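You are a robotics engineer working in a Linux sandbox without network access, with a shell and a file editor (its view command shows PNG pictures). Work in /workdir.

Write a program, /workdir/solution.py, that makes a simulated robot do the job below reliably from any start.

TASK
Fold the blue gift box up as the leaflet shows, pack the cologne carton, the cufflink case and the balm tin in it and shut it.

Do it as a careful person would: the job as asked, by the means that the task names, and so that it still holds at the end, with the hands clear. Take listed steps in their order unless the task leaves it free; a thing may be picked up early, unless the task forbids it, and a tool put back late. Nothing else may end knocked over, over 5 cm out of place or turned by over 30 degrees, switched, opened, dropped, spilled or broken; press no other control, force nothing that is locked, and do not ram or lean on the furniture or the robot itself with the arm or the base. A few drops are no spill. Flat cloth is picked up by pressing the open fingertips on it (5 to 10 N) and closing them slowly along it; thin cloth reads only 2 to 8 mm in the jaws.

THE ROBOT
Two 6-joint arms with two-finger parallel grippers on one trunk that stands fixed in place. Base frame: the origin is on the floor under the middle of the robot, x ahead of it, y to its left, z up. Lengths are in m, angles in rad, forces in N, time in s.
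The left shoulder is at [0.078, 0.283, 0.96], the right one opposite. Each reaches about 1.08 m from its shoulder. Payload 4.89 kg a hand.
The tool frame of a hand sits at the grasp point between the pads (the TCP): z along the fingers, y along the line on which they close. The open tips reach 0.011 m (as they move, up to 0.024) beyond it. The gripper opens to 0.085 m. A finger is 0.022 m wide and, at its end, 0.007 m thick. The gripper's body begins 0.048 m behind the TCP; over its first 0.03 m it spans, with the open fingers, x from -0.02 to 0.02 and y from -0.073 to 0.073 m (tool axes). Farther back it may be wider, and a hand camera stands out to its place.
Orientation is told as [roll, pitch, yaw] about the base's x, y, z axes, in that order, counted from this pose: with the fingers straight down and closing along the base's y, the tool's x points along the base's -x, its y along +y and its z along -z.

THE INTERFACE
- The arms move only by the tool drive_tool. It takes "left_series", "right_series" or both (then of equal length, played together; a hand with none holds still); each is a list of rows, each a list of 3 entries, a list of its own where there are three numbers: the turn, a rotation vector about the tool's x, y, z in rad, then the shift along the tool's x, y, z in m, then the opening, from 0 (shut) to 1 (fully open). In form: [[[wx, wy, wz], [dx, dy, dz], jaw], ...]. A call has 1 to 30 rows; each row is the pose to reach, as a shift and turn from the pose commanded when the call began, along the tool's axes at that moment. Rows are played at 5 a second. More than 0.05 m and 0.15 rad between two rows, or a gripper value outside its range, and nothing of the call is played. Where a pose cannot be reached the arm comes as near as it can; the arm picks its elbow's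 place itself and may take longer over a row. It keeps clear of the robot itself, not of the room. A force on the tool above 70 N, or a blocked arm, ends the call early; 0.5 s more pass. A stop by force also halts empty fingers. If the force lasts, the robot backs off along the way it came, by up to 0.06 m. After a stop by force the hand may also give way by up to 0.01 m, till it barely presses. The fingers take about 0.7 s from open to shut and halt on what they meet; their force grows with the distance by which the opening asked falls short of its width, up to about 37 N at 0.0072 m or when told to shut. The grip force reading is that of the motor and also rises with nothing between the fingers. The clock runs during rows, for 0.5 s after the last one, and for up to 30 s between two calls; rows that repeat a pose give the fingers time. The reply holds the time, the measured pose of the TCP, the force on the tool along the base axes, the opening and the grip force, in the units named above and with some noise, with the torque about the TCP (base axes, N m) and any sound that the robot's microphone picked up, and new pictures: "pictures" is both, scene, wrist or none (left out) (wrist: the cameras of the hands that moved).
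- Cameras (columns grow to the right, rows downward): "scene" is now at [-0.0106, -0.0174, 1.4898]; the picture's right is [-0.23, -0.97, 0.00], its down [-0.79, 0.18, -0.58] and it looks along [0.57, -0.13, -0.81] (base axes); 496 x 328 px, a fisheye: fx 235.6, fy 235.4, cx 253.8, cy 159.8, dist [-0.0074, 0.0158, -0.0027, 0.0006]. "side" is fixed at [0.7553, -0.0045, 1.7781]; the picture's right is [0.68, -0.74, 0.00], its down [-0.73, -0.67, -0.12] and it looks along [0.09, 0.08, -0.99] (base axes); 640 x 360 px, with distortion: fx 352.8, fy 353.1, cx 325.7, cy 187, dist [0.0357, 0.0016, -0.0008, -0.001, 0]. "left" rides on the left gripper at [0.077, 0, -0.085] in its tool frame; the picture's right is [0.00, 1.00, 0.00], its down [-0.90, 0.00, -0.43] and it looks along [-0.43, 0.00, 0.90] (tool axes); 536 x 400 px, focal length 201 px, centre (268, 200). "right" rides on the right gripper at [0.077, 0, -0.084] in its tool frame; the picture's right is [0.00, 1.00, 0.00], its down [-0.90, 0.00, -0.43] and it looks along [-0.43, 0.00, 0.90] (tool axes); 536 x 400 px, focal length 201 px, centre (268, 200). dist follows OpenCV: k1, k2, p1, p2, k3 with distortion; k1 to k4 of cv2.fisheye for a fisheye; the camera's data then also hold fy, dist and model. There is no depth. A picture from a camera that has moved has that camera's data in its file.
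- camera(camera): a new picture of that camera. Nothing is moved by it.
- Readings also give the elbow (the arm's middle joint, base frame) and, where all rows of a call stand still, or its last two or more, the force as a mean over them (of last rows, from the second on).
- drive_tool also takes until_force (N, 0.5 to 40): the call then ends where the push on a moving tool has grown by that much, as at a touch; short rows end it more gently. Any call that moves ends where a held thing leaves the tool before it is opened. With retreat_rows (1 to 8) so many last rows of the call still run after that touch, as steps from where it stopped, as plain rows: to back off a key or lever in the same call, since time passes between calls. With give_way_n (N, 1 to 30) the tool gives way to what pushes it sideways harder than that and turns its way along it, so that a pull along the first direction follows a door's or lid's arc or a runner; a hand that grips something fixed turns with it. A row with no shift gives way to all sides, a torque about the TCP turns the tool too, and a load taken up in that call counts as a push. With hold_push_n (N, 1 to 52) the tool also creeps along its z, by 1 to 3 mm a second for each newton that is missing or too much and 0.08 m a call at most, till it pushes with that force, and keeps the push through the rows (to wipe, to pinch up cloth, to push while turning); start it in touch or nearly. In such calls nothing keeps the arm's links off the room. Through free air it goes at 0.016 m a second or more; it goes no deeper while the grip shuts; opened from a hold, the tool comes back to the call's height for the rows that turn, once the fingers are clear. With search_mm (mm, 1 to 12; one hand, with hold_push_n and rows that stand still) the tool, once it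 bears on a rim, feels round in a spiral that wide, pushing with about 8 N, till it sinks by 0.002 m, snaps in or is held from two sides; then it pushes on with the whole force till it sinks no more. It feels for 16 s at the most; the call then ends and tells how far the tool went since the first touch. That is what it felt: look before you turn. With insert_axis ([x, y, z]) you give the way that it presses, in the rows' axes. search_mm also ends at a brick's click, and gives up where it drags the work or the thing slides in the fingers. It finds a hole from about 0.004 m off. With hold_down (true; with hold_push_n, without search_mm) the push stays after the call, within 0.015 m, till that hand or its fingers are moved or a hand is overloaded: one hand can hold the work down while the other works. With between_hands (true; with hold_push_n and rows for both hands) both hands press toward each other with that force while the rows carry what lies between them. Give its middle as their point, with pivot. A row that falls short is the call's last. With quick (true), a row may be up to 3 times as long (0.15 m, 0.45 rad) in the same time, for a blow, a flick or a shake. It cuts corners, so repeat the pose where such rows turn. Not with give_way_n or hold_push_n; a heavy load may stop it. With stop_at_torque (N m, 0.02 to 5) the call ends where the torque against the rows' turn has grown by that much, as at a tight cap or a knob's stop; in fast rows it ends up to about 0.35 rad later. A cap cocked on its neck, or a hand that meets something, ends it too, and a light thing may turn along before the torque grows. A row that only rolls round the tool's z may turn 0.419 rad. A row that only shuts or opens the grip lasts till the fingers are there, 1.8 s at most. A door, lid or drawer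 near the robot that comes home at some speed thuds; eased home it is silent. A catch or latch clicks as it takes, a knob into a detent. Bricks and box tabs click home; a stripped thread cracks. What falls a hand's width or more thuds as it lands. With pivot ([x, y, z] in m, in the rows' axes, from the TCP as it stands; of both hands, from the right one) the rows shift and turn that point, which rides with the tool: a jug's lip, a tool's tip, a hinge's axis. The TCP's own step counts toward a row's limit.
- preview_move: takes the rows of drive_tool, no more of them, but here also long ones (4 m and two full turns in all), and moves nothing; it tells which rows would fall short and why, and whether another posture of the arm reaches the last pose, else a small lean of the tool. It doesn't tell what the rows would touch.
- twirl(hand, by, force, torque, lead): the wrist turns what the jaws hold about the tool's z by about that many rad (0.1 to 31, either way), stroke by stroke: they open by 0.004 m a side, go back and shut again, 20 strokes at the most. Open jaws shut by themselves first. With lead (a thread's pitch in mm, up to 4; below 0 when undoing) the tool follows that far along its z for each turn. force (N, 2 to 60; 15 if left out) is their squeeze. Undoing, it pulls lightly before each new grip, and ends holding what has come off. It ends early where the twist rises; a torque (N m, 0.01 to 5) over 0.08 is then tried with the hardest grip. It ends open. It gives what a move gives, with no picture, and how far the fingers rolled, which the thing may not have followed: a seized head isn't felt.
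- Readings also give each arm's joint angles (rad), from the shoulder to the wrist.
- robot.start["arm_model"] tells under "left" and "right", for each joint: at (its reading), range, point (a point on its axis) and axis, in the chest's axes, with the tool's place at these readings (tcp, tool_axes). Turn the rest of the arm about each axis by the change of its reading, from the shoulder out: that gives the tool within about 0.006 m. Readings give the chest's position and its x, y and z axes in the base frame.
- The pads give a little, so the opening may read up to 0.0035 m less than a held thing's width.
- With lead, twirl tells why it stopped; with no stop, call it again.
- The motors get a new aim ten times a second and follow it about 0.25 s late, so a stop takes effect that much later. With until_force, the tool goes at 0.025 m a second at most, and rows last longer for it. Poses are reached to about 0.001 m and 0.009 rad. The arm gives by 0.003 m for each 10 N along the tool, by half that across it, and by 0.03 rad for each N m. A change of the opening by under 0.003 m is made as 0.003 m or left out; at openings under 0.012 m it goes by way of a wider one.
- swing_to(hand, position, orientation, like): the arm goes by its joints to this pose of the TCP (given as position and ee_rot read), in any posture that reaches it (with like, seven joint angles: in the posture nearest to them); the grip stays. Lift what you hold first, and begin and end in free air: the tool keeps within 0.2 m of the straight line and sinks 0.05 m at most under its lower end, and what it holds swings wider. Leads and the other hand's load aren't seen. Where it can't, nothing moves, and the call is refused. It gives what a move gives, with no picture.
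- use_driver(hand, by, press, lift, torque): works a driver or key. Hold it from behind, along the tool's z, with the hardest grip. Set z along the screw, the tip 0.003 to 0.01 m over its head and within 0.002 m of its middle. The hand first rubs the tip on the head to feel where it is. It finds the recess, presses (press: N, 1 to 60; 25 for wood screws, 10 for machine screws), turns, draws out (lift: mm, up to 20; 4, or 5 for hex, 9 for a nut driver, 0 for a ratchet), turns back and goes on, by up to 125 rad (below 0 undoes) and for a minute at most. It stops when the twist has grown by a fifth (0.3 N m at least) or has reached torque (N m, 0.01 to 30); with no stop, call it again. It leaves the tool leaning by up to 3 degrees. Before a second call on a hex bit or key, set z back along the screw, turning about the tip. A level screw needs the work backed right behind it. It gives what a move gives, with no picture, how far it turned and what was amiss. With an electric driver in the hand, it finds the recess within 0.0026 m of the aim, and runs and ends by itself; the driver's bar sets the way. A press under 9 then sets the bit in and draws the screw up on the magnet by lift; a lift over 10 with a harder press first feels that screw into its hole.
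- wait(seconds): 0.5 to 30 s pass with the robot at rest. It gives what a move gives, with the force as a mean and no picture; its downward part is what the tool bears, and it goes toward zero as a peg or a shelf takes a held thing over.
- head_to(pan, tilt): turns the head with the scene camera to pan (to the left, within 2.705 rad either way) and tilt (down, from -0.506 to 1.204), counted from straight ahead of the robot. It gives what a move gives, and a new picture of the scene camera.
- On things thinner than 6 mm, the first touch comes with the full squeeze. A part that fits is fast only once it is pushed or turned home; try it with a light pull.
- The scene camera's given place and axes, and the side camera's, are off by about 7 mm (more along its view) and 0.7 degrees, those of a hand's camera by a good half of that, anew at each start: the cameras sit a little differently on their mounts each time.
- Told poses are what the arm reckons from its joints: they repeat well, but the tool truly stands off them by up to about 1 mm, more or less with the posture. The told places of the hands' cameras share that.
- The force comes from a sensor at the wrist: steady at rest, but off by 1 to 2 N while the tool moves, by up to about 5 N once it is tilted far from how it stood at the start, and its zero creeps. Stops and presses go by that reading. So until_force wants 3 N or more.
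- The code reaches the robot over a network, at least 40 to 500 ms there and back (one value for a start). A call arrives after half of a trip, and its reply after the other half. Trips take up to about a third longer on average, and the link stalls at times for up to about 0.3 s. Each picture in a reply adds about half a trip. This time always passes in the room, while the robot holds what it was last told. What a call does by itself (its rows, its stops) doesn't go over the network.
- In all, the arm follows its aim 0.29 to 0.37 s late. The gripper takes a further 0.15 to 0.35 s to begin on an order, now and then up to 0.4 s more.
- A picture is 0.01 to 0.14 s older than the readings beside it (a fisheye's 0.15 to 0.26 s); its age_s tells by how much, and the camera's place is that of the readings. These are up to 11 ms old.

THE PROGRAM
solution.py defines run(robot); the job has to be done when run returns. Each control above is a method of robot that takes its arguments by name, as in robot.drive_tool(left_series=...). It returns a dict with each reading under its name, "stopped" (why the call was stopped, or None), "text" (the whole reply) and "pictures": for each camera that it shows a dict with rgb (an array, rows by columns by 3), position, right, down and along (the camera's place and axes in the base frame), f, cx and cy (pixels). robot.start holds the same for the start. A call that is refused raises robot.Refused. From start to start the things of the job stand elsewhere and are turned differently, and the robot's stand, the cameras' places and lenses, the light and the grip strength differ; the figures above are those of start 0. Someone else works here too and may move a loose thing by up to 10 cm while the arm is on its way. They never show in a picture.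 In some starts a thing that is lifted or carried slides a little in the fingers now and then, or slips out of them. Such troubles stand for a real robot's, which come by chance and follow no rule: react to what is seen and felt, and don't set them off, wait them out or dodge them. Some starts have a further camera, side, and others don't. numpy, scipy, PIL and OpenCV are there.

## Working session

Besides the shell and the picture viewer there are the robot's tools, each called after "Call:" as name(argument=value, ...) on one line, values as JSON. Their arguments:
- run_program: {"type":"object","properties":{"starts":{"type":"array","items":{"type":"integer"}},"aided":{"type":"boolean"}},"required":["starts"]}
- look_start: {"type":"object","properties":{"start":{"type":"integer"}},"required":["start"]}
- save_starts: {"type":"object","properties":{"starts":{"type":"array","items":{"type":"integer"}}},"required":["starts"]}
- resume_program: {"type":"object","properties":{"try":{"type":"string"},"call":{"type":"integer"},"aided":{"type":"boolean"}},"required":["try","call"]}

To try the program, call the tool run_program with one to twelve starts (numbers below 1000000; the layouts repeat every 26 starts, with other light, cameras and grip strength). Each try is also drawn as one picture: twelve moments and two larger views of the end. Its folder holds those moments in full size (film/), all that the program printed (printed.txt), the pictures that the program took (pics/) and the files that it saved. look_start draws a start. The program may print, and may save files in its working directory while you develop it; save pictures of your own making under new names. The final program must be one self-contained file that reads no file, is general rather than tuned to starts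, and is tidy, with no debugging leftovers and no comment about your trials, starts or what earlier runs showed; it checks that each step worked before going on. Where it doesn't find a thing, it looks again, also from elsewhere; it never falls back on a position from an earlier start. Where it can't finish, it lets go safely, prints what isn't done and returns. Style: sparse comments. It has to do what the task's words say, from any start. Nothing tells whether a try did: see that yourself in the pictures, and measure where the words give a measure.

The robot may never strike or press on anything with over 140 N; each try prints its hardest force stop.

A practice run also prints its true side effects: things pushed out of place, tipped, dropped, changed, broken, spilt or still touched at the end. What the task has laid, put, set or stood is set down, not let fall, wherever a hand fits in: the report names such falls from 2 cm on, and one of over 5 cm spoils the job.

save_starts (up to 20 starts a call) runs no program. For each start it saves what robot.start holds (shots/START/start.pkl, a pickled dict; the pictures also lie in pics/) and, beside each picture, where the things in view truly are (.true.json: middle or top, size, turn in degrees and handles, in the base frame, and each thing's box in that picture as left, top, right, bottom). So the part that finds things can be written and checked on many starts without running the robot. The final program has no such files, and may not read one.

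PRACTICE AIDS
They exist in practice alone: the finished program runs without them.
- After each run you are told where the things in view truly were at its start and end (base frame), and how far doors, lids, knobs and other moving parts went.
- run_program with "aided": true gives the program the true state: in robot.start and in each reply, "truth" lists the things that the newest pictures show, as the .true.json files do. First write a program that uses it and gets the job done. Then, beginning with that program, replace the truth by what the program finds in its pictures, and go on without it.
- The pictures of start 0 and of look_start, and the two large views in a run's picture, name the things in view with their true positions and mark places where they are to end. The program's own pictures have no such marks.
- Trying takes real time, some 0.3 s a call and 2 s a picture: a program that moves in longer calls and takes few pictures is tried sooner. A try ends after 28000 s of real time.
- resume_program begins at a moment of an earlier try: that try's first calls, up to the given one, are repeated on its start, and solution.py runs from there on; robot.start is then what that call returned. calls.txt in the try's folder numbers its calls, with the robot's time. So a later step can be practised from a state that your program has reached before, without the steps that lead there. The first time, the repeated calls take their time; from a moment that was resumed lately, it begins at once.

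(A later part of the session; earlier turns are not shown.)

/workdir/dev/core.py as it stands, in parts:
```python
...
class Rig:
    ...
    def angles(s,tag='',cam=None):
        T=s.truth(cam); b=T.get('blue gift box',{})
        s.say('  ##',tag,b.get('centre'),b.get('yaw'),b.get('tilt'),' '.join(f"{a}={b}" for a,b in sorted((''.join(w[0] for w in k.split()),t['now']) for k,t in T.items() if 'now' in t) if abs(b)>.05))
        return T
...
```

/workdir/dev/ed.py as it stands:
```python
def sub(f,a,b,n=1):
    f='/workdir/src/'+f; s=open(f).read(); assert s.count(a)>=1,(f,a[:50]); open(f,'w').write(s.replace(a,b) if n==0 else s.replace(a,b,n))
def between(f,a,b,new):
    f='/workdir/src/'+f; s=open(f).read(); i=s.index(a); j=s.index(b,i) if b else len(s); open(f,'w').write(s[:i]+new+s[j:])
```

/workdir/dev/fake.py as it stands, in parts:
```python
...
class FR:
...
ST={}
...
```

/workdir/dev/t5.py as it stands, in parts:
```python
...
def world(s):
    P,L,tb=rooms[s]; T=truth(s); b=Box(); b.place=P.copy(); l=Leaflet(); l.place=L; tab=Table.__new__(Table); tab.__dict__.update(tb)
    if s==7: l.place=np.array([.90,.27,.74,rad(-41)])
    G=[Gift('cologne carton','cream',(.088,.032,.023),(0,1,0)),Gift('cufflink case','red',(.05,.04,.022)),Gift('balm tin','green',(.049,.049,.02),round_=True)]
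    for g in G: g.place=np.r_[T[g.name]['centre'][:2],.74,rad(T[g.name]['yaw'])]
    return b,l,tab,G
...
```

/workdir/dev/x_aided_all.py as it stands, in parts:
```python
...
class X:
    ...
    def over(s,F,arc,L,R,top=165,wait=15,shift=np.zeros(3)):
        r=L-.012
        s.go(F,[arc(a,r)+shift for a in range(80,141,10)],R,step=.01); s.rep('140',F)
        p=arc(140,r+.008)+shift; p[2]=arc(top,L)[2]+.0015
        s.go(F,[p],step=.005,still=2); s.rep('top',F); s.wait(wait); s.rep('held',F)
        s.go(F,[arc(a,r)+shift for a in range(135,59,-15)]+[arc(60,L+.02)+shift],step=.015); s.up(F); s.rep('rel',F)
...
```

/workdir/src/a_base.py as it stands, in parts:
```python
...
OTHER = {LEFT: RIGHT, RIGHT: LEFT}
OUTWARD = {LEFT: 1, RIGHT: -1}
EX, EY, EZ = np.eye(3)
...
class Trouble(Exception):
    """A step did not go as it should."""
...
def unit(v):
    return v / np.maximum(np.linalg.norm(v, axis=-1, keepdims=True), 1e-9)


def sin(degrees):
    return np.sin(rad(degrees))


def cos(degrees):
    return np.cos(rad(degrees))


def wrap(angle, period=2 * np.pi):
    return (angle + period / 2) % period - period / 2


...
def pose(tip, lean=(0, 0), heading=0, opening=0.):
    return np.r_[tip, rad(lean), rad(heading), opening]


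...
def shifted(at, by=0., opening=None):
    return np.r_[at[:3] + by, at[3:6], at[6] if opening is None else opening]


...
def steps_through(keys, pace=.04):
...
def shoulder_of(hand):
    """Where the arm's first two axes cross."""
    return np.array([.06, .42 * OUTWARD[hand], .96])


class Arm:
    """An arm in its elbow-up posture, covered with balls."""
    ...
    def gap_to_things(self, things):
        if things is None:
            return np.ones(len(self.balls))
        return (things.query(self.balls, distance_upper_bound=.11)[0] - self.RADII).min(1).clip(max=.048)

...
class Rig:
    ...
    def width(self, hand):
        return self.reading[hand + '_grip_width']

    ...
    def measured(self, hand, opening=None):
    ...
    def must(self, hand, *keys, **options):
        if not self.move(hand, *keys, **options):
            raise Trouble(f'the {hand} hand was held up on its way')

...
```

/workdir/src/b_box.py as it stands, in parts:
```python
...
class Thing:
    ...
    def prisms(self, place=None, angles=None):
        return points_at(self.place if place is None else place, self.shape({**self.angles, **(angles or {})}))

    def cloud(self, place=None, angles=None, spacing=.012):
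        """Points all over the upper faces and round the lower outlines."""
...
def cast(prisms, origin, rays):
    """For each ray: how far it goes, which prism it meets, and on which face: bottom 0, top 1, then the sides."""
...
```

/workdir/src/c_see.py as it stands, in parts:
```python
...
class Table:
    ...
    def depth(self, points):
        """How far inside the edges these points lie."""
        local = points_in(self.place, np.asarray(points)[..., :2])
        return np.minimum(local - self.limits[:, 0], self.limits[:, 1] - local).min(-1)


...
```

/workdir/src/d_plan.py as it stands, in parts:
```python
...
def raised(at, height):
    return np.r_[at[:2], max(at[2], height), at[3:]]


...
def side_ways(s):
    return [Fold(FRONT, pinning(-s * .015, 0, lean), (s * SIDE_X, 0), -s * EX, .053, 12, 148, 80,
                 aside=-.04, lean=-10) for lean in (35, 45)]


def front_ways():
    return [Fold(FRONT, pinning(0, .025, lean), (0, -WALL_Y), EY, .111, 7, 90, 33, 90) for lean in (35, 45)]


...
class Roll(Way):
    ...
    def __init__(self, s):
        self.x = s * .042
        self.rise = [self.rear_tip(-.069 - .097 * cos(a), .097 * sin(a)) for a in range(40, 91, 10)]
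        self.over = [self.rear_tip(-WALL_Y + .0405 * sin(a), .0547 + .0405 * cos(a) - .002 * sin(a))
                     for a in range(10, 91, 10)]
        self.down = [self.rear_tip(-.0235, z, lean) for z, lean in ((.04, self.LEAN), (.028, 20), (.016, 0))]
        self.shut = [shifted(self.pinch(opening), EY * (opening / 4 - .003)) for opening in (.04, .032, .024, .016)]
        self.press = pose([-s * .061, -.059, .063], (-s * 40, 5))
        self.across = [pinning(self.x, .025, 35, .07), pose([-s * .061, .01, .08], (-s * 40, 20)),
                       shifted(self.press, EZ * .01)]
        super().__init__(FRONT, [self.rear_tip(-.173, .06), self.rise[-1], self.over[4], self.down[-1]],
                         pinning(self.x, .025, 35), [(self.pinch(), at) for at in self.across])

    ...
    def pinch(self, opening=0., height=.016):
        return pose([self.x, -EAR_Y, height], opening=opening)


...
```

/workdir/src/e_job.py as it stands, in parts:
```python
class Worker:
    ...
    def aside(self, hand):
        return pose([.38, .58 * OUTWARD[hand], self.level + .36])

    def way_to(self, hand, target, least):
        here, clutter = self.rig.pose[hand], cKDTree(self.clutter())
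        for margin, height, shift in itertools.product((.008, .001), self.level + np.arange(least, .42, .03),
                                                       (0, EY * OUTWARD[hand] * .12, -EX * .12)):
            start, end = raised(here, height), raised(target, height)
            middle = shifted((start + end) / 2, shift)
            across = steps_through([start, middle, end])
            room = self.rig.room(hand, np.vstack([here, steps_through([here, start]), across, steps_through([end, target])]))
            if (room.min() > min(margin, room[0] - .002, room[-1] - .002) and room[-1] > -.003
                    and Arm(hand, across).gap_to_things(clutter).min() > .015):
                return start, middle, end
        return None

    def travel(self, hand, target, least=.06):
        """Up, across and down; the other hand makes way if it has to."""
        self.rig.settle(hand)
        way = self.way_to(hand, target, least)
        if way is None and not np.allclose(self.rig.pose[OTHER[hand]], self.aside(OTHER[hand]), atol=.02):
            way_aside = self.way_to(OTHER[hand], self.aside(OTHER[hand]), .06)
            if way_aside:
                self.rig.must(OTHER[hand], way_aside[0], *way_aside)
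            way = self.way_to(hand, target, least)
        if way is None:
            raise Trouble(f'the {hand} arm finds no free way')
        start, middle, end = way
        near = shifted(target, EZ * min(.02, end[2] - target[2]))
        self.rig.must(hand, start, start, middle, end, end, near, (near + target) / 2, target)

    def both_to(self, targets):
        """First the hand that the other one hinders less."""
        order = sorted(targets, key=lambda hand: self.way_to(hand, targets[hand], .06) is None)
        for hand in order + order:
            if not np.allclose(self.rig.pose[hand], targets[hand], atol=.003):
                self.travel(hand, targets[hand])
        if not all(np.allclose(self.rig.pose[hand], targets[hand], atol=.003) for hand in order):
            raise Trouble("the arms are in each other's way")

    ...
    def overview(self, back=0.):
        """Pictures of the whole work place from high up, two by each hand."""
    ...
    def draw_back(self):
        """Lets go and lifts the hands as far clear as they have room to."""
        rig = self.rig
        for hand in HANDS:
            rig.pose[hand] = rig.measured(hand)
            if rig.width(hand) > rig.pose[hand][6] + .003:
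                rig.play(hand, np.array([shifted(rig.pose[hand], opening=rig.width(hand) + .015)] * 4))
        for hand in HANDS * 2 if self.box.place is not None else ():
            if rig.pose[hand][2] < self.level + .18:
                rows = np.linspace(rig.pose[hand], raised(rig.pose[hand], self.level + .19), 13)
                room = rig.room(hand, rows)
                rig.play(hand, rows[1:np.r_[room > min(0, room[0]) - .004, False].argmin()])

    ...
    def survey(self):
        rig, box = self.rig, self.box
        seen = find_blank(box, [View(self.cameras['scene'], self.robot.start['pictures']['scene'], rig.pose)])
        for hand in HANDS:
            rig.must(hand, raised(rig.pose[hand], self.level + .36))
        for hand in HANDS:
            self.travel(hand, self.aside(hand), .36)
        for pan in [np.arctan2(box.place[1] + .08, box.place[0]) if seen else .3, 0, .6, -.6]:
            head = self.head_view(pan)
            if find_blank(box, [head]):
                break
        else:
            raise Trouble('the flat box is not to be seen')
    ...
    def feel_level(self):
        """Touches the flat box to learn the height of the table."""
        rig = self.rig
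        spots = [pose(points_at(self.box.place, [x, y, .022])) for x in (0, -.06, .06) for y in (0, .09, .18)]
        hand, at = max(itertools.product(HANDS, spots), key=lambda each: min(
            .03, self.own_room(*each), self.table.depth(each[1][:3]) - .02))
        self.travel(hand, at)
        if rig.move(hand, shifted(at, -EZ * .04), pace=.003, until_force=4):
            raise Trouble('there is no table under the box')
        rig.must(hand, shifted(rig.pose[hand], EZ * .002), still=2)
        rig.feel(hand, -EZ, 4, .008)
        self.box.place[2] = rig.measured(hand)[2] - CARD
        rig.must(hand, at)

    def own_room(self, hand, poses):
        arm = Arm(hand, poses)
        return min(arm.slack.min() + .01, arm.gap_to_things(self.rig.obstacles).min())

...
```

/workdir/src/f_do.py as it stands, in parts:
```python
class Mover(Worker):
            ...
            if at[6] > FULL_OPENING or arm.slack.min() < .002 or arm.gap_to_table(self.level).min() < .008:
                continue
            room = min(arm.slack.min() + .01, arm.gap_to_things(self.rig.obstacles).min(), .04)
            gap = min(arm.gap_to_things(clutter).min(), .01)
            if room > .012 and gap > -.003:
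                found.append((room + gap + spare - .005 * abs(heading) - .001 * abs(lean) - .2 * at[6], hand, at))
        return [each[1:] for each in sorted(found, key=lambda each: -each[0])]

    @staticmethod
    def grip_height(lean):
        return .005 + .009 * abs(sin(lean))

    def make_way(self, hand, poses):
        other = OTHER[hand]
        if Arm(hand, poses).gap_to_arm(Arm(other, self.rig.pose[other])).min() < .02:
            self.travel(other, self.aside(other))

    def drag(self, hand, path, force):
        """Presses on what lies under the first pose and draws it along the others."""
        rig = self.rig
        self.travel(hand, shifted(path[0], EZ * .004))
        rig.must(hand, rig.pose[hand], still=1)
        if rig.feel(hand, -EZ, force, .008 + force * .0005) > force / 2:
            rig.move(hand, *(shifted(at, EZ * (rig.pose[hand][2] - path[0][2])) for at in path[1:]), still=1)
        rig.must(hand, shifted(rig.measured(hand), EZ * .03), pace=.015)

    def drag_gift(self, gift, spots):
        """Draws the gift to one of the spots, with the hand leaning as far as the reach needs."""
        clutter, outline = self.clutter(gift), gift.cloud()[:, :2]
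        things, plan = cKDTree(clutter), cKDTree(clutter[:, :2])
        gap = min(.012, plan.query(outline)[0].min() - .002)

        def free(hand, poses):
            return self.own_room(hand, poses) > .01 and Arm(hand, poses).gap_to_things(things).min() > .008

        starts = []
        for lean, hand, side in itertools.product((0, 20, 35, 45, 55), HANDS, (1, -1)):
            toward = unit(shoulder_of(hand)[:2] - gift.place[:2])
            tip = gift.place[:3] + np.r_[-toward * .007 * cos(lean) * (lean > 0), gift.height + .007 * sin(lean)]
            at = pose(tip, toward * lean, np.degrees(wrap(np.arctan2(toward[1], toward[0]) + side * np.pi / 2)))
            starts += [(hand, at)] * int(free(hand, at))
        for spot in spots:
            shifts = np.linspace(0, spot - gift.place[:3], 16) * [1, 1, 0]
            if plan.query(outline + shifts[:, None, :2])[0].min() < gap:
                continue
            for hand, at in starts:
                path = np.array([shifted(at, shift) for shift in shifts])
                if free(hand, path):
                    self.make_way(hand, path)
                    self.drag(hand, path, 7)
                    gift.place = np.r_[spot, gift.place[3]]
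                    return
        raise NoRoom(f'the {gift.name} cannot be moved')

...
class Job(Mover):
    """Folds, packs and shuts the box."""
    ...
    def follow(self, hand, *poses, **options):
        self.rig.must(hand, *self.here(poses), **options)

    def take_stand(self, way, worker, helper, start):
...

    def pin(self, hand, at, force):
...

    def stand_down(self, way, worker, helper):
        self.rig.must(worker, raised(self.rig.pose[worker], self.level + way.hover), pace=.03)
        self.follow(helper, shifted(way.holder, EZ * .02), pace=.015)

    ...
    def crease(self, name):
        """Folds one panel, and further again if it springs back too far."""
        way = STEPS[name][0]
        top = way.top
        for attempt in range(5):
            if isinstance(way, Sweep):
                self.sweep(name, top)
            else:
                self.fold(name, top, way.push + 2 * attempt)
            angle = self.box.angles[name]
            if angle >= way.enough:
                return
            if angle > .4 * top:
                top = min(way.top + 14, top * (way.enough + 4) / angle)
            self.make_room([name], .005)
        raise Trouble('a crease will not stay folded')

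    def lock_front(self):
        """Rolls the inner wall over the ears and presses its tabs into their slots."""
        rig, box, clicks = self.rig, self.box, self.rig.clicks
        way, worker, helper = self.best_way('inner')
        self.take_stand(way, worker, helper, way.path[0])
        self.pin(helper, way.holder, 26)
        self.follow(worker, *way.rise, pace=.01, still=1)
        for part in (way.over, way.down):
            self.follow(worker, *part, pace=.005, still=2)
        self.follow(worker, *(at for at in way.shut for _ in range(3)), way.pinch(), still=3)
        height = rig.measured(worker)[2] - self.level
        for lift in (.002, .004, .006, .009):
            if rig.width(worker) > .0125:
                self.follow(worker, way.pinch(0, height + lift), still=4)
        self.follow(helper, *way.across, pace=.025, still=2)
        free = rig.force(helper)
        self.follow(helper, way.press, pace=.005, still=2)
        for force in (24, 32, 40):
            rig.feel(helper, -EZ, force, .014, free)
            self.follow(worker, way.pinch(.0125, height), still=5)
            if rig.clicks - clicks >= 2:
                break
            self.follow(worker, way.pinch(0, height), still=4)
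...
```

View /workdir/v/a.png

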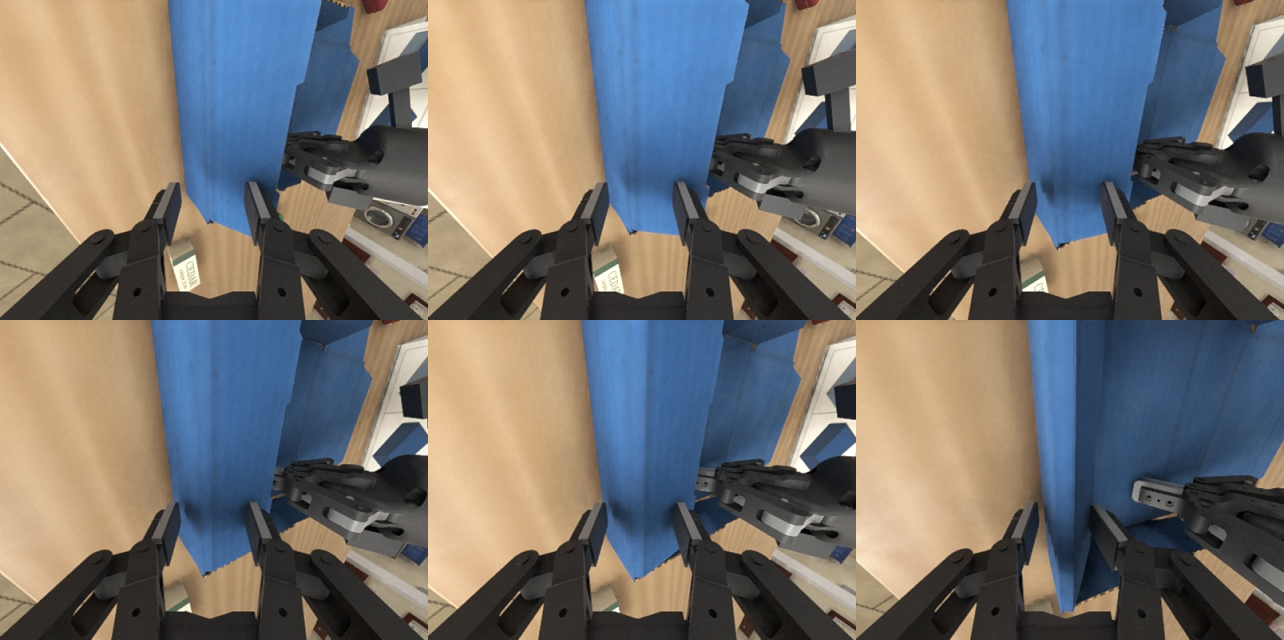

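```bash
cd /workdir; grep -h -B1 "lock_front" runs/04[0-7]*/log.txt runs/03*/log.txt 2>/dev/null | grep look_at_box | cut -c1-170; grep -A12 "side', -1" runs/049_start2/log.txt | cut -c1-170 | head -30; dev/raw 49_start0 130 141 | cut -c1-130
```

```text
  228 look_at_box 0.667 0.142 330 err(0.1 -1.0 -0.9) fr=45/29 to=0/26 s-=79 e--=97/98 e-+=0/-7 s+=79/79 e+-=96/96 e++=0/-8 q0.88
88 216s fold (('side', -1), 148, 'right')
  117 look_at_box 0.706 -0.027 356 err(0.5 0.6 -1.1) s-=84 e--=0/-9 e-+=0/-9 q0.90
117 287s fold (('side', 1), 148, 'right')
  144 look_at_box 0.707 -0.027 356 err(-0.1 0.8 -0.8) s-=85 e--=0/-9 e-+=0/-9 s+=85/86 e+-=0/-9 e++=0/-9 q0.83
144 354s sweep (('ear', -1, -1), 160)
  158 look_at_box 0.708 -0.026 356 err(0.5 0.3 -0.9) s-=80 e--=99/97 e-+=0/-9 s+=85/86 e+-=0/-9 e++=0/-9 q0.89
158 396s sweep (('ear', 1, -1), 160)
  173 look_at_box 0.710 -0.026 356 err(0.4 0.9 -0.8) s-=80 e--=99/97 e-+=0/-9 s+=80/81 e+-=96/95 e++=0/-9 q0.91
173 439s fold ('front', 90, 'right')
  204 look_at_box 0.710 -0.025 356 err(-0.1 0.9 -0.8) fr=47/40 to=0/10 s-=80 e--=99/97 e-+=0/-9 s+=80/81 e+-=96/95 e++=0/-9 q0.89
204 501s lock_front 
   !! 229 ['stopped in row 1 (right hand): the held thing left the tool; the commanded pose is now the measured one']
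   !! 234 ['stopped in row 4 (right hand): the held thing left the tool; the commanded pose is now the measured one']
130 d r [17.3 1.1 4.4] [1.8 1.6 23.8] w0.0/29 [-151.8 -1.3 13.4] [-9.8 -1.8 -1.6] w15.9/1
131 d r [17.9 0.9 4.6] [3. 1.6 23.4] w0.0/29 [-146.2 -1. 26.3] [-10.7 -2.2 2.3] w15.9/1
132 d r [18. 1. 4.5] [3.5 1.7 23.3] w0.0/29 [-138.7 -0.8 36.8] [-8.7 -2.6 3.5] w16.5/1
133 d r [18. 1. 4.6] [3.1 1.4 23.8] w0.0/29 [-164.9 0. 36.3] [-0. 0.3 0.1] w0.0/27
134 d l [18. 0.9 4.5] [5.3 2.5 12.5] w0.0/28 [-164.5 0.1 36.1] [0.1 0.4 0.1] w0.0/26
135 d r [17.9 1. 4.5] [5.2 2.6 12.7] w0.0/29 [-164.4 0.1 1.6] [-0.2 0.8 0.7] w0.0/26
136 d r [17.8 0.9 4.5] [5.5 2.4 12.2] w0.0/29 [-69.7 -40.4 28.] [-5.7 0.2 8.3] w0.0/27
137 w [17.7 0.8 4.5] [5.2 2.4 12.] w0.0/29 [-69.2 -40.5 27.4] [-4.8 -0.3 6.5] w0.0/27
138 d r [17.7 0.8 4.5] [4.7 2.3 12.2] w0.0/28 [-145. -40.7 36.5] [0.5 0.4 0.4] w0.0/26
139 d r [17.6 0.8 4.5] [4.6 2.3 12.3] w0.0/29 [-144.5 -40.7 100.5] [-0.2 0.7 -0.1] w0.0/26
140 d l [14.7 -0.1 26.8] [1.6 1.4 -0.3] w0.0/29 [-144.4 -40.6 100.2] [-0.2 0.4 -0.2] w0.0/26
141 d r [14.7 -0.2 26.9] [1.7 1.5 -0.3] w0.0/29 [40.1 -120.6 210.3] [-0.7 0.3 0.] w0.0/26
```

```bash
cd /workdir; dev/raw 49_start2 56 86 | cut -c1-130; grep -n "stopped\|!!" runs/049_start2/log.txt | head -3; sed -n 1,12p runs/049_start2/calls.txt | cut -c1-200
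```

```text
57 d l [-364.3 584.3 360.5] [0.4 -0.8 0.4] w0.0/14 [323.1 -45.7 100.1] [1.1 -0. 0.5] w0.0/16
58 d r [-364.2 584.2 360.5] [0.5 -0.9 0.3] w0.0/14 [336.6 -22.4 32.9] [1.4 -0.2 0.5] w0.0/16
59 d r [-364.2 584.2 360.5] [0.5 -0.8 0.2] w0.0/14 [336.4 -22.4 33.] [1.9 -0.5 0.6] w0.0/16
60 d r [-364.2 584.3 360.5] [0.6 -0.8 0.4] w0.0/14 [336.6 -22.5 31.1] [1.5 -0.5 0.6] w0.0/16
61 d r [-364.3 584.3 360.5] [0.8 -0.9 0.6] w0.0/14 [336.4 -22.3 29.7] [1.9 -0.5 2.9] w0.0/17
62 d r [-364.4 584.3 360.6] [0.4 -0.9 0.5] w0.0/14 [336.3 -22.3 29.6] [1.2 -0.7 5.7] w0.0/16
63 d r [-364.4 584.3 360.6] [0.6 -0.7 0.4] w0.0/15 [336.3 -22.3 29.6] [1.6 -0.7 7.6] w0.0/16
64 d r [-364.4 584.2 360.6] [0. 0. 1.] w0.0/14 [166.6 281.2 29.6] [3.3 -2.7 6.3] w0.0/17
65 d r [-364.3 584.2 360.5] [-0.1 -0.2 0.6] w0.0/14 [166.2 280.9 59.] [1.7 -0.2 0.6] w0.0/16
66 d l [209.9 283.3 90.7] [0. -0.3 0.4] w0.0/14 [166. 281.2 59.4] [1.6 -0.7 0.7] w0.0/16
68 d l [346.2 221.7 100.5] [0.1 2. 1.7] w0.0/14 [166. 281.4 59.2] [1.4 -0. 0.2] w0.0/16
70 d r [346.2 221.6 100.8] [-0.7 2. 1.9] w0.0/15 [-288.9 -573.3 359.8] [0.1 0.1 0.3] w0.0/16
71 d r [346.1 221.6 100.7] [-0.4 1.9 2.2] w0.0/15 [-288.8 -573.5 360.] [0.2 0.4 0.6] w0.0/16
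72 d l [365.9 198.5 29.1] [-0.2 3. 2.7] w0.0/15 [-288.9 -573.4 360.] [0.4 0.3 0.7] w0.0/16
73 d l [365.8 198.5 28.9] [-0.3 2.7 2.5] w0.0/15 [-288.8 -573.5 360.] [0.1 0.3 0.8] w0.0/17
74 d l [365.9 198.3 26.9] [-0.4 2. 3.4] w0.0/15 [-288.9 -573.4 360.] [0.2 0.2 0.7] w0.0/16
75 d l [365.7 198.4 24.8] [0.2 2.2 2.4] w0.0/15 [-288.9 -573.4 360.] [0.4 0.3 0.5] w0.0/16
76 d l [365.8 198.4 22.9] [0.1 1.8 2.5] w0.0/14 [-288.9 -573.4 360.] [-0. 0.2 0.6] w0.0/16
77 d l [365.8 198.4 21.1] [-0.7 1.6 2.3] w0.0/15 [-288.9 -573.4 360.] [0.3 0.4 0.6] w0.0/16
78 d l [365.9 198.4 18.9] [-0.6 2.3 2.7] w0.0/15 [-288.9 -573.4 360.] [0.1 0.4 0.7] w0.0/16
79 d l [365.9 198.5 17.3] [-0.6 1.9 3.] w0.0/15 [-288.8 -573.5 360.] [0.3 0.5 0.8] w0.0/16
80 d l [365.8 198.4 47.2] [0.2 1.8 1.6] w0.0/14 [-288.9 -573.4 360.] [0.5 0.5 0.9] w0.0/16
81 d l [217.1 136.7 97.1] [-0.5 0.9 0.6] w0.0/14 [-288.8 -573.5 360.] [0.3 0.2 0.6] w0.0/16
83 d l [175.8 141.8 222.] [-0. 0.6 1.2] w0.0/15 [-288.8 -573.5 360.] [0.5 0.3 0.3] w0.0/16
85 d l [367.6 283.2 114.9] [-0. 2.1 2.] w0.0/14 [-288.8 -573.5 360.] [0.2 0.4 0.2] w0.0/17
10:   !! 49 ['stopped in row 3 (left hand): the held thing left the tool; the commanded pose is now the measured one']
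35:   !! 229 ['stopped in row 1 (right hand): the held thing left the tool; the commanded pose is now the measured one']
36:   !! 234 ['stopped in row 4 (right hand): the held thing left the tool; the commanded pose is now the measured one']
1 3.3 s drive_tool
2 4.2 s drive_tool
3 8.2 s drive_tool
4 12.5 s drive_tool
5 13.9 s head_to
6 14.0 s camera
7 20.9 s drive_tool
8 21.0 s camera
9 25.4 s drive_tool
10 25.5 s camera
11 31.1 s drive_tool
12 36.7 s drive_tool
```

```bash
cd /workdir; dev/raw 49_start22 1 30 | cut -c1-130; ls runs/049_start22/; cat > /tmp/q.py <<'E'
exec(open('/workdir/dev/fake.py').read().rsplit("if __name__",1)[0])
for n in range(26):
    ST.update(t=0,n=0,p=0,leaf=1,arm=1,slack=1); j=Job(FR(n)); j.box,j.leaflet,j.table,G=world(n)
    for g in j.gifts: g.place=[k for k in G if k.name==g.name][0].place
    out=[]
    for known in (0,1):
      for back in (0,.08):
        for h in HANDS: j.rig.pose[h]=j.aside(h)
        j.rig.obstacles=cKDTree(j.leaflet.cloud()) if known else None
        P=[]; j.view=lambda h: P.append(Arm(h,j.rig.pose[h]).gap_to_things(cKDTree(j.leaflet.cloud()))[0])
        try: j.overview(back); out.append('%d:%.0f'%(len(P),min(P)*1e3))
        except Trouble as e: out.append('X%d'%len(P)); print('   ',j.rig.pose['left']*100)
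    print(n,*out)
E
OMP_NUM_THREADS=1 python3 /tmp/q.py | cut -c1-200 | tr '\n' '|'
```

```text
1 d l [-232.7 245.4 360.2] [-0.1 0. -0.4] w85.3/0 [-187.9 -167. 280.4] [0.3 0. 0.] w85.3/0
2 d r [-232.5 245.3 359.9] [0.1 0. -0.3] w85.3/0 [-187.9 -167.5 360.] [-0. -0.4 -0.1] w85.3/0
3 d l [-669.4 734.8 360.5] [0.1 0. -0.1] w0.0/16 [-187.9 -167.5 359.8] [0.1 1.7 0.4] w85.3/0
4 d r [-669.2 734.8 360.6] [-0.1 -0.5 -0.5] w0.0/17 [-161.5 -307.9 359.8] [0.3 -0.1 1.2] w0.0/16
5 h [-669.3 734.9 360.6] [0.1 0. -0.5] w0.0/17 [-161.5 -307.9 359.8] [-0. 0.1 0.3] w0.0/17
7 d l [-94.9 126.2 309.7] [-0. 0.1 0.3] w0.0/17 [-162.7 -309.3 358.9] [-0.4 0.3 0.6] w0.0/17
9 d l [-70.6 120.5 310.] [0.2 0.4 0.4] w0.0/17 [-162.6 -309.2 358.9] [-0.1 0. 0.3] w0.0/17
11 d l [-672.1 733.1 360.5] [-0. -0.1 -0.1] w0.0/17 [-162.6 -309.1 358.9] [0. 0.4 0.4] w0.0/17
12 d r [-671.9 732.9 360.5] [0. -0.1 0.] w0.0/17 [16.4 -20.5 310.8] [-0.4 0.3 0.6] w0.0/17
14 d r [-672. 733. 360.5] [0.3 0.3 0.] w0.0/17 [43.2 52.2 311.2] [-0.1 -0.2 0.1] w0.0/17
16 d r [-672. 733. 360.5] [-0. 0.5 0.1] w0.0/17 [-162.8 -309.2 359.8] [0.1 0.6 0.7] w0.0/16
17 d l [-60.2 89.8 21.9] [0. 0.2 0.2] w0.0/17 [-156.2 -327.5 364.2] [-0.2 0.2 0.6] w0.0/16
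18 d l [-60.1 89.5 4.7] [-0.7 0.3 1.1] w0.0/11 [-156.3 -327.6 364.2] [-0.4 0.5 -0.3] w0.0/16
19 d l [-60.5 89.4 6.8] [0. 0.7 -0.1] w0.0/17 [-156.2 -327.6 364.2] [-0.2 0.1 0.2] w0.0/17
20 d l [-60.5 89.5 5.6] [-0.2 0. -0.2] w0.0/17 [-156.2 -327.6 364.2] [-0.4 0.4 0.4] w0.0/17
21 d l [-60.2 89.5 5.] [-0.3 0.2 0.5] w0.0/17 [-156.2 -327.6 364.1] [-0.3 0.5 0.1] w0.0/17
22 d l [-60.2 89.5 4.9] [-0.8 0.6 3.8] w0.0/11 [-156.3 -327.6 364.2] [-0.7 0.2 0.2] w0.0/17
23 d l [-59.4 90.4 19.6] [-0.1 0. -0.5] w0.0/17 [-156. -327.6 362.2] [0. 0.1 0.2] w0.0/17
24 d l [-60.1 89.6 190.7] [-0. 0.1 0.] w0.0/17 [-156.9 -327.4 362.3] [-0.2 0.5 0.4] w0.0/17
calls.txt
film
film.png
log.txt
pics
printed.txt
raw.txt
solution.py
view006.pkl
view008.pkl
view010.pkl
view013.pkl
view015.pkl
0 4:48 4:48 4:48 4:48|1 4:48 4:48 4:48 4:48|2 4:48 4:48 4:48 4:48|3 4:48 4:48 4:48 4:48|4 4:48 4:48 4:48 4:48|5 4:48 4:48 4:48 4:48|6 4:48 4:48 4:48 4:48|7 4:48 4:48 4:48 4:48|8 4:48 4:48 4:48 4:48|9 4:48 4:48 4:48 4:48|10 4:48 4:48 4:48 4:48|11 4:48 4:48 4:48 4:48|12 4:48 4:48 4:48 4:48|13 4:48 4:48 4:48 4:48|14 4:48 4:48 4:48 4:48|15 4:48 4:48 4:48 4:48|16 4:48 4:48 4:48 4:48|17 4:48 4:48 4:48 4:48|18 4:48 4:48 4:48 4:48|19 4:48 4:48 4:48 4:48|20 4:48 4:48 4:48 4:48|21 4:48 4:48 4:48 4:48|22 4:48 4:48 4:48 4:48|23 4:48 4:48 4:48 4:48|24 4:48 4:48 4:48 4:48|25 4:48 4:48 4:48 4:48|
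```

View /workdir/runs/049_start22/film.png

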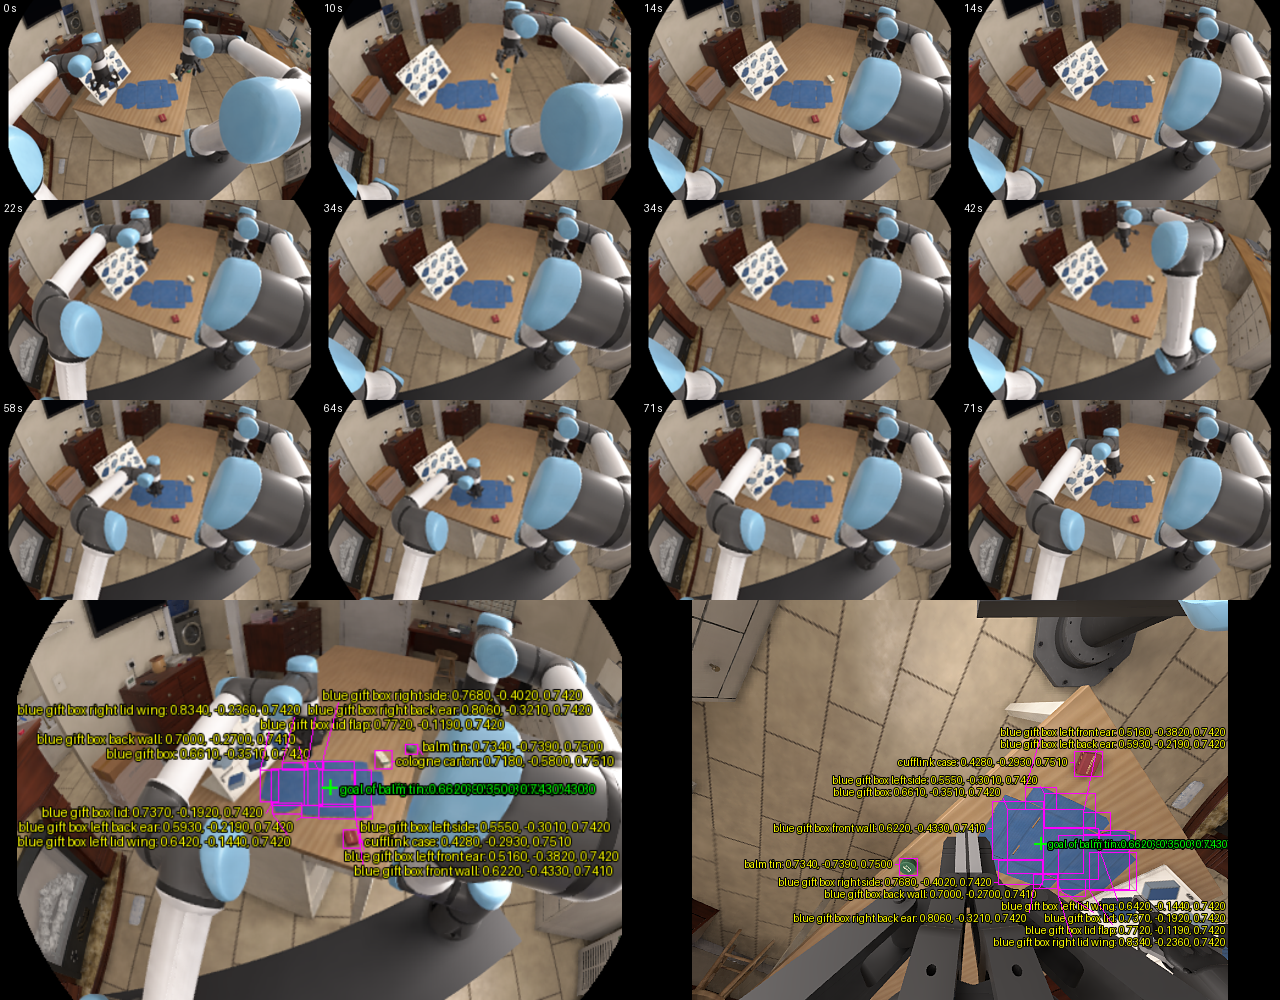

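```bash
cd /workdir; dev/raw 49_start0 200 224 | cut -d' ' -f1,3,7-20| cut -c1-130; echo; dev/raw 49_start0 238 250 | cut -d' ' -f1,3,7-20| cut -c1-130
```

```text
200 l [1.4 1.4 0.2] w0.0/29 [39.2 -120.9 210.2] [-0.5 0.2 0.1] w0.0/30
201 r [1.7 1.3 0.6] w0.0/29 [-0.2 -195.4 4.4] [-0.6 0. 0.6] w0.0/30
202 r [1.5 1.4 0.3] w0.0/29 [-0.2 -195.2 3.8] [-0.4 0.2 0.3] w15.9/0
203 r [1.7 1.5 0.4] w0.0/29 [-0.2 -195.3 0.9] [-0.3 -0.2 2.2] w15.9/0
204 r [1.5 1.5 0.4] w0.0/29 [-0.2 -195.3 0.9] [-1. -0.4 5.4] w15.9/0
205 r [1.7 1.4 0.4] w0.0/29 [-0.3 -195.3 0.9] [-0. 0.1 0.6] w15.9/0
206 l [-1.9 0.9 12.9] w0.0/29 [-0.5 -195.3 1.1] [-0.3 -0. 0.2] w15.9/0
207 l [-5.7 0.5 26.6] w0.0/29 [-0.7 -195.3 1.4] [-0.3 0.1 0.4] w15.9/0
208 r [-5.3 0.6 26.5] w0.0/30 [-0.5 -190.6 1.5] [-0.2 -0.2 0.1] w15.9/0
209 r [-4.7 0.5 26.2] w0.0/29 [-0.5 -188.3 1.9] [-0.3 -0.4 0.5] w15.9/0
210 r [-4.1 0.6 26.3] w0.0/29 [-0.7 -186.7 1.5] [0.6 -2.2 0.7] w15.9/0
211 r [-4. 0.9 26.4] w0.0/30 [-0.6 -186.5 1.8] [0.7 -6. 0.4] w15.9/0
212 r [-3. 1.5 26.] w0.0/29 [-2. -186.1 3.6] [-1.7 -4.5 -0.2] w15.9/1
213 r [-2.8 1.4 26.1] w0.0/29 [-1.5 -182.4 26.3] [-1.7 -3.9 -0.2] w15.9/0
214 r [-2.2 1.6 25.8] w0.0/29 [-1.2 -174. 47.8] [-1. -1.8 -1.3] w15.9/0
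215 r [-2.7 1.8 26.3] w0.0/29 [-0.5 -195.2 48.1] [-0.1 0.3 -0.3] w0.0/30
216 l [-0.5 3.4 14.4] w0.0/29 [-0.3 -195.2 47.7] [-0.1 0.4 -0.1] w0.0/30
217 r [-0.6 3.4 14.5] w0.0/29 [-0.9 -195.3 1.9] [-0.5 -0.1 0.] w0.0/30
218 r [0.1 2.8 14.] w0.0/29 [-0.7 -87. 96.] [-0.1 -0.3 0.] w0.0/29
219 r [-0. 3.1 14.4] w0.0/29 [-0.6 -75.4 95.9] [-0.5 -0.1 0.] w0.0/30
220 [1.2 3. 14.3] w0.0/29 [-0.6 -75.4 96.] [-0.3 0.1 0.2] w0.0/30
221 r [0.4 2.1 14.4] w0.0/29 [0.2 -184.3 44.1] [-0.2 0.1 0.4] w0.0/30
222 r [0.7 1.3 14.] w0.0/29 [-0.8 -184.3 100.9] [-0.1 -0. -0.1] w0.0/30
223 l [1.6 1.2 0.2] w0.0/29 [-0.8 -184.5 100.3] [-0.4 0.3 -0.1] w0.0/30
224 r [2. 1.4 0.] w0.0/28 [40.1 -120.4 210.4] [-0.4 -0.3 -0.1] w0.0/30

238 r [-2.6 1. 26.2] w0.0/29 [-0.6 -186.6 1.2] [0.6 -5.1 0.5] w15.9/0
239 r [-2.4 1.6 26.2] w0.0/29 [-0.6 -186.4 1.5] [1.2 -7.8 0.7] w15.9/0
240 r [-1.7 2.3 25.8] w0.0/29 [-1.7 -185.8 3.3] [-2.1 -6.8 0.1] w15.9/1
241 r [-1.5 2.4 25.7] w0.0/29 [-1.2 -182.3 25.9] [-1.4 -5.2 0.1] w15.9/1
242 r [-1.5 2.5 26.3] w0.0/29 [-0.9 -173.3 47.4] [0.3 -4.1 0.6] w15.9/0
243 r [-1.1 2.7 25.7] w0.0/29 [-1. -160.5 66.5] [-0.9 -3.1 0.8] w15.9/0
244 r [-1.2 2.9 25.9] w0.0/29 [-1. -194.8 67.2] [-0.2 0.3 -0.1] w0.0/29
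245 l [-1. 3.4 14.5] w0.0/30 [-0.6 -194.8 67.1] [-0.4 0.4 0.1] w0.0/30
246 r [-1. 3.2 14.7] w0.0/28 [-0.8 -195.2 1.9] [-0.3 -0.2 0.8] w0.0/30
247 r [-0. 5.8 13.8] w0.0/29 [-0.2 -87. 95.8] [-1.1 -1.7 0.9] w0.0/26
248 r [0.6 5.6 13.7] w0.0/29 [-0.4 -75.6 96.] [0.3 -1.5 0.1] w0.0/27
249 [1.3 5.6 14.1] w0.0/30 [-0.5 -75.7 96.1] [-0. -1.5 0.1] w0.0/27
250 r [1.8 4. 13.6] w0.0/30 [-0.5 -184.2 44.] [-0.2 0.7 0.2] w0.0/30
```

```bash
cd /workdir; python3 - <<'E'
exec(open('dev/ed.py').read())
d='d_plan.py'
sub(d,".053, 12, 148, 80,",".053, 12, 166, 88,")
sub(d,"EY, .111, 7, 90, 33, 90)","EY, .111, 9, 90, 33, 90)")
sub(d,"        self.down = [","        self.curled = [shifted(self.over[5], [0, -back, back / 8]) for back in (.055, .03, 0)]\n        self.down = [")
e='e_job.py'
between(e,"    def way_to(","    def travel(",'''    @staticmethod
    def rise(hand, at, height):
        """Poses straight up from this one, drawn in toward the shoulder where the reach ends."""
        rows = np.linspace(at, raised(at, height), int(max(0, height - at[2]) / .03) + 2)
        slack = Arm(hand, rows).slack
        rows[:, :2] += 1.3 * (min(.004, slack[0]) - slack).clip(0)[:, None] * unit(shoulder_of(hand)[:2] - at[:2])
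        return rows

    def way_to(self, hand, target, least):
        here, clutter = self.rig.pose[hand], cKDTree(self.clutter())
        for margin, height, shift in itertools.product((.008, .001), self.level + np.arange(least, .42, .03),
                                                       (0, EY * OUTWARD[hand] * .12, -EX * .12)):
            up, down = self.rise(hand, here, height), self.rise(hand, target, height)[::-1]
            across = steps_through([up[-1], shifted((up[-1] + down[0]) / 2, shift), down[0]])
            rows = np.vstack([up, up[-1], across, down, target])
            room = self.rig.room(hand, rows)
            if (room.min() > min(margin, room[0] - .002, room[-1] - .002) and room[-1] > -.003
                    and Arm(hand, across).gap_to_things(clutter).min() > .015):
                return np.insert(rows[1:-1], -1, rows[-3:].mean(0), 0)
        return None

''')
sub(e,"self.rig.must(OTHER[hand], way_aside[0], *way_aside)","self.rig.must(OTHER[hand], *way_aside)")
sub(e,"            if way_aside:","            if way_aside is not None:")
between(e,"        start, middle, end = way\n","    def both_to","        self.rig.must(hand, *way)\n\n")
sub(e,"rows = np.linspace(rig.pose[hand], raised(rig.pose[hand], self.level + .19), 13)","rows = self.rise(hand, rig.pose[hand], self.level + .19)")
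sub(e,"rig.must(hand, raised(rig.pose[hand], self.level + .36))","rig.must(hand, *self.rise(hand, rig.pose[hand], self.level + .36))")
sub(e,"""key=lambda each: min(
            .03, self.own_room(*each), self.table.depth(each[1][:3]) - .02))""","""key=lambda each: min(
            self.own_room(*each), self.table.depth(each[1][:3]) - .02))""")
f='f_do.py'
sub(f,"self.rig.must(worker, raised(self.rig.pose[worker], self.level + way.hover), pace=.03)","self.rig.must(worker, *self.rise(worker, self.rig.pose[worker], self.level + way.hover))")
between(f,"        def free(hand, poses):","        for spot in spots:",'''        def free(hand, poses):
            return self.own_room(hand, poses) > .004 and Arm(hand, poses).gap_to_things(things).min() > .008

        starts = []
        for (lean, nearer), hand, side in itertools.product(
                ((0, 0), (20, 0), (35, 0), (45, 0), (55, 0), (57, .4), (57, .72)), HANDS, (1, -1)):
            toward = unit(shoulder_of(hand)[:2] - gift.place[:2])
            to_edge = .1 - cast(gift.prisms(), gift.place[:3] + np.r_[toward * .1, .01], -np.r_[toward, 0][None])[0][0]
            tip = np.r_[toward * (nearer * to_edge - .007 * cos(lean) * (lean > 0)), gift.height + .007 * sin(lean)]
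            at = pose(gift.place[:3] + tip, toward * lean,
                      np.degrees(wrap(np.arctan2(toward[1], toward[0]) + side * np.pi / 2)))
            if free(hand, at) and (lean > 55 or self.own_room(hand, at) > .014):
                starts.append((hand, at))
''')
between(f,"        self.take_stand(way, worker, helper, way.path[0])","        self.follow(helper, *way.across, pace",'''        curled = box.angles['top'] + box.angles['inner'] > 55
        self.take_stand(way, worker, helper, way.curled[0] if curled else way.path[0])
        self.pin(helper, way.holder, 26)
        self.follow(worker, *(way.curled if curled else way.rise), pace=.01, still=1)
        for part in (way.over[5 * curled:], way.down):
            self.follow(worker, *part, pace=.005, still=2)
        self.follow(worker, *(at for at in way.shut for _ in range(3)), way.pinch(), still=3)
        height = rig.measured(worker)[2] - self.level
        for lift in (.002, .004, .006, .009):
            if rig.width(worker) > .0125:
                self.follow(worker, way.pinch(0, height + lift), still=4)
        if rig.width(worker) > .016:
            self.follow(worker, way.pinch(way.OPENING, height), still=4)
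            self.stand_down(way, worker, helper)
            raise Trouble('the inner wall will not lie against the front wall')
''')
sub(f,"curled = box.angles['top'] + box.angles['inner'] > 55","curled = bool(box.angles['top'] + box.angles['inner'] > 55)")
sub(f,"top = min(way.top + 14, top","top = min(way.top + 14, 176, top")
E
dev/dry 0 | grep -v "^[0-9]* ok [^!R]*LOCK TRAY [^!R]*SHUT" ; OMP_NUM_THREADS=1 python3 dev/fake.py 28 45 1
```

```text
0 TROUBLE a crease will not stay folded @['persist', 'fold_step', 'crease'] carry-or35 carry-ul slide carry-or35 carry-al35 RETRY RETRY | 809s 196c 48p leaf48 arm16 sl3 cpu16
1 TROUBLE a crease will not stay folded @['persist', 'fold_step', 'crease'] slide carry-ol20 carry-al35 RETRY RETRY | 736s 173c 42p leaf48 arm16 sl20 cpu12
2 TROUBLE a crease will not stay folded @['persist', 'fold_step', 'crease'] carry-ul slide drag-o !drag-4 !drag-2 drag-a RETRY RETRY | 758s 176c 43p leaf48 arm10 sl-4 cpu14
3 TROUBLE a crease will not stay folded @['persist', 'fold_step', 'crease'] slide RETRY RETRY | 671s 150c 36p leaf48 arm16 sl94 cpu9
4 TROUBLE a crease will not stay folded @['persist', 'fold_step', 'crease'] carry-ul slide carry-ol35 carry-ar45 RETRY RETRY | 776s 184c 45p leaf34 arm25 sl9 cpu13
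5 TROUBLE a crease will not stay folded @['persist', 'fold_step', 'crease'] carry-ul RETRY RETRY | 680s 155c 37p leaf48 arm16 sl94 cpu6
6 TROUBLE a crease will not stay folded @['persist', 'fold_step', 'crease'] carry-ul slide drag-o carry-al35 RETRY RETRY | 759s 179c 44p leaf48 arm16 sl15 cpu13
7 TROUBLE a crease will not stay folded @['persist', 'fold_step', 'crease'] RETRY RETRY | 653s 144c 34p leaf48 arm16 sl101 cpu5
8 TROUBLE a crease will not stay folded @['persist', 'fold_step', 'crease'] slide carry-ol20 RETRY RETRY | 701s 161c 39p leaf48 arm16 sl35 cpu10
9 TROUBLE a crease will not stay folded @['persist', 'fold_step', 'crease'] slide carry-al20 drag-o RETRY RETRY | 721s 167c 41p leaf41 arm16 sl9 cpu11
10 TROUBLE a crease will not stay folded @['persist', 'fold_step', 'crease'] slide carry-ol45 RETRY RETRY | 752s 168c 39p leaf43 arm14 sl32 cpu12
11 TROUBLE a crease will not stay folded @['persist', 'fold_step', 'crease'] slide RETRY RETRY | 671s 150c 36p leaf48 arm16 sl107 cpu10
12 TROUBLE a crease will not stay folded @['persist', 'fold_step', 'crease'] carry-ar20 carry-or35 RETRY RETRY | 715s 166c 40p leaf48 arm5 sl11 cpu7
13 TROUBLE a crease will not stay folded @['persist', 'fold_step', 'crease'] slide RETRY RETRY | 671s 150c 36p leaf48 arm16 sl102 cpu11
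14 TROUBLE a crease will not stay folded @['persist', 'fold_step', 'crease'] carry-ul slide carry-ol35 carry-al35 RETRY RETRY | 761s 183c 45p leaf48 arm16 sl21 cpu14
15 TROUBLE a crease will not stay folded @['persist', 'fold_step', 'crease'] carry-ar20 RETRY RETRY | 684s 155c 37p leaf48 arm16 sl26 cpu6
16 TROUBLE a crease will not stay folded @['persist', 'fold_step', 'crease'] slide carry-or35 carry-or20 carry-ar35 RETRY RETRY | 773s 184c 45p leaf48 arm25 sl21 cpu11
17 TROUBLE a crease will not stay folded @['persist', 'fold_step', 'crease'] carry-ol20 carry-ar20 RETRY RETRY | 724s 167c 40p leaf48 arm16 sl19 cpu6
18 TROUBLE a crease will not stay folded @['persist', 'fold_step', 'crease'] carry-ul slide carry-al20 RETRY RETRY | 731s 172c 42p leaf48 arm16 sl21 cpu12
19 TROUBLE a crease will not stay folded @['persist', 'fold_step', 'crease'] carry-ul20 slide carry-ul20 carry-ar35 drag-o drag-o RETRY RETRY | 803s 192c 48p leaf22 arm25 sl13 cpu14
20 TROUBLE a crease will not stay folded @['persist', 'fold_step', 'crease'] carry-ul slide carry-al35 carry-ol45 RETRY RETRY | 775s 185c 45p leaf48 arm16 sl9 cpu13
21 TROUBLE a crease will not stay folded @['persist', 'fold_step', 'crease'] slide carry-ar35 RETRY RETRY | 712s 162c 39p leaf48 arm25 sl26 cpu10
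22 TROUBLE a crease will not stay folded @['persist', 'fold_step', 'crease'] carry-ul slide RETRY RETRY | 716s 163c 39p leaf48 arm16 sl49 cpu13
23 TROUBLE a crease will not stay folded @['persist', 'fold_step', 'crease'] RETRY RETRY | 652s 144c 34p leaf48 arm16 sl96 cpu5
24 TROUBLE a crease will not stay folded @['persist', 'fold_step', 'crease'] slide RETRY RETRY | 671s 150c 36p leaf48 arm16 sl96 cpu10
25 TROUBLE a crease will not stay folded @['persist', 'fold_step', 'crease'] slide carry-or45 RETRY RETRY | 720s 164c 39p leaf48 arm24 sl12 cpu10
2 TROUBLE a crease will not stay folded @['persist', 'fold_step', 'crease'] carry-ul slide drag-o !drag-4 !drag-2 drag-a RETRY RETRY | 733s 169c 42p leaf48 arm7 sl-4 cpu14
19 TROUBLE a crease will not stay folded @['persist', 'fold_step', 'crease'] carry-ur20 slide carry-ur20 drag-o drag-a !travel-2 !drag-2 RETRY RETRY | 793s 187c 46p leaf48 arm25 sl-2 cpu14
1 TROUBLE a crease will not stay folded @['persist', 'fold_step', 'crease'] slide carry-ol20 carry-al35 RETRY RETRY | 736s 173c 42p leaf48 arm16 sl20 cpu11
```

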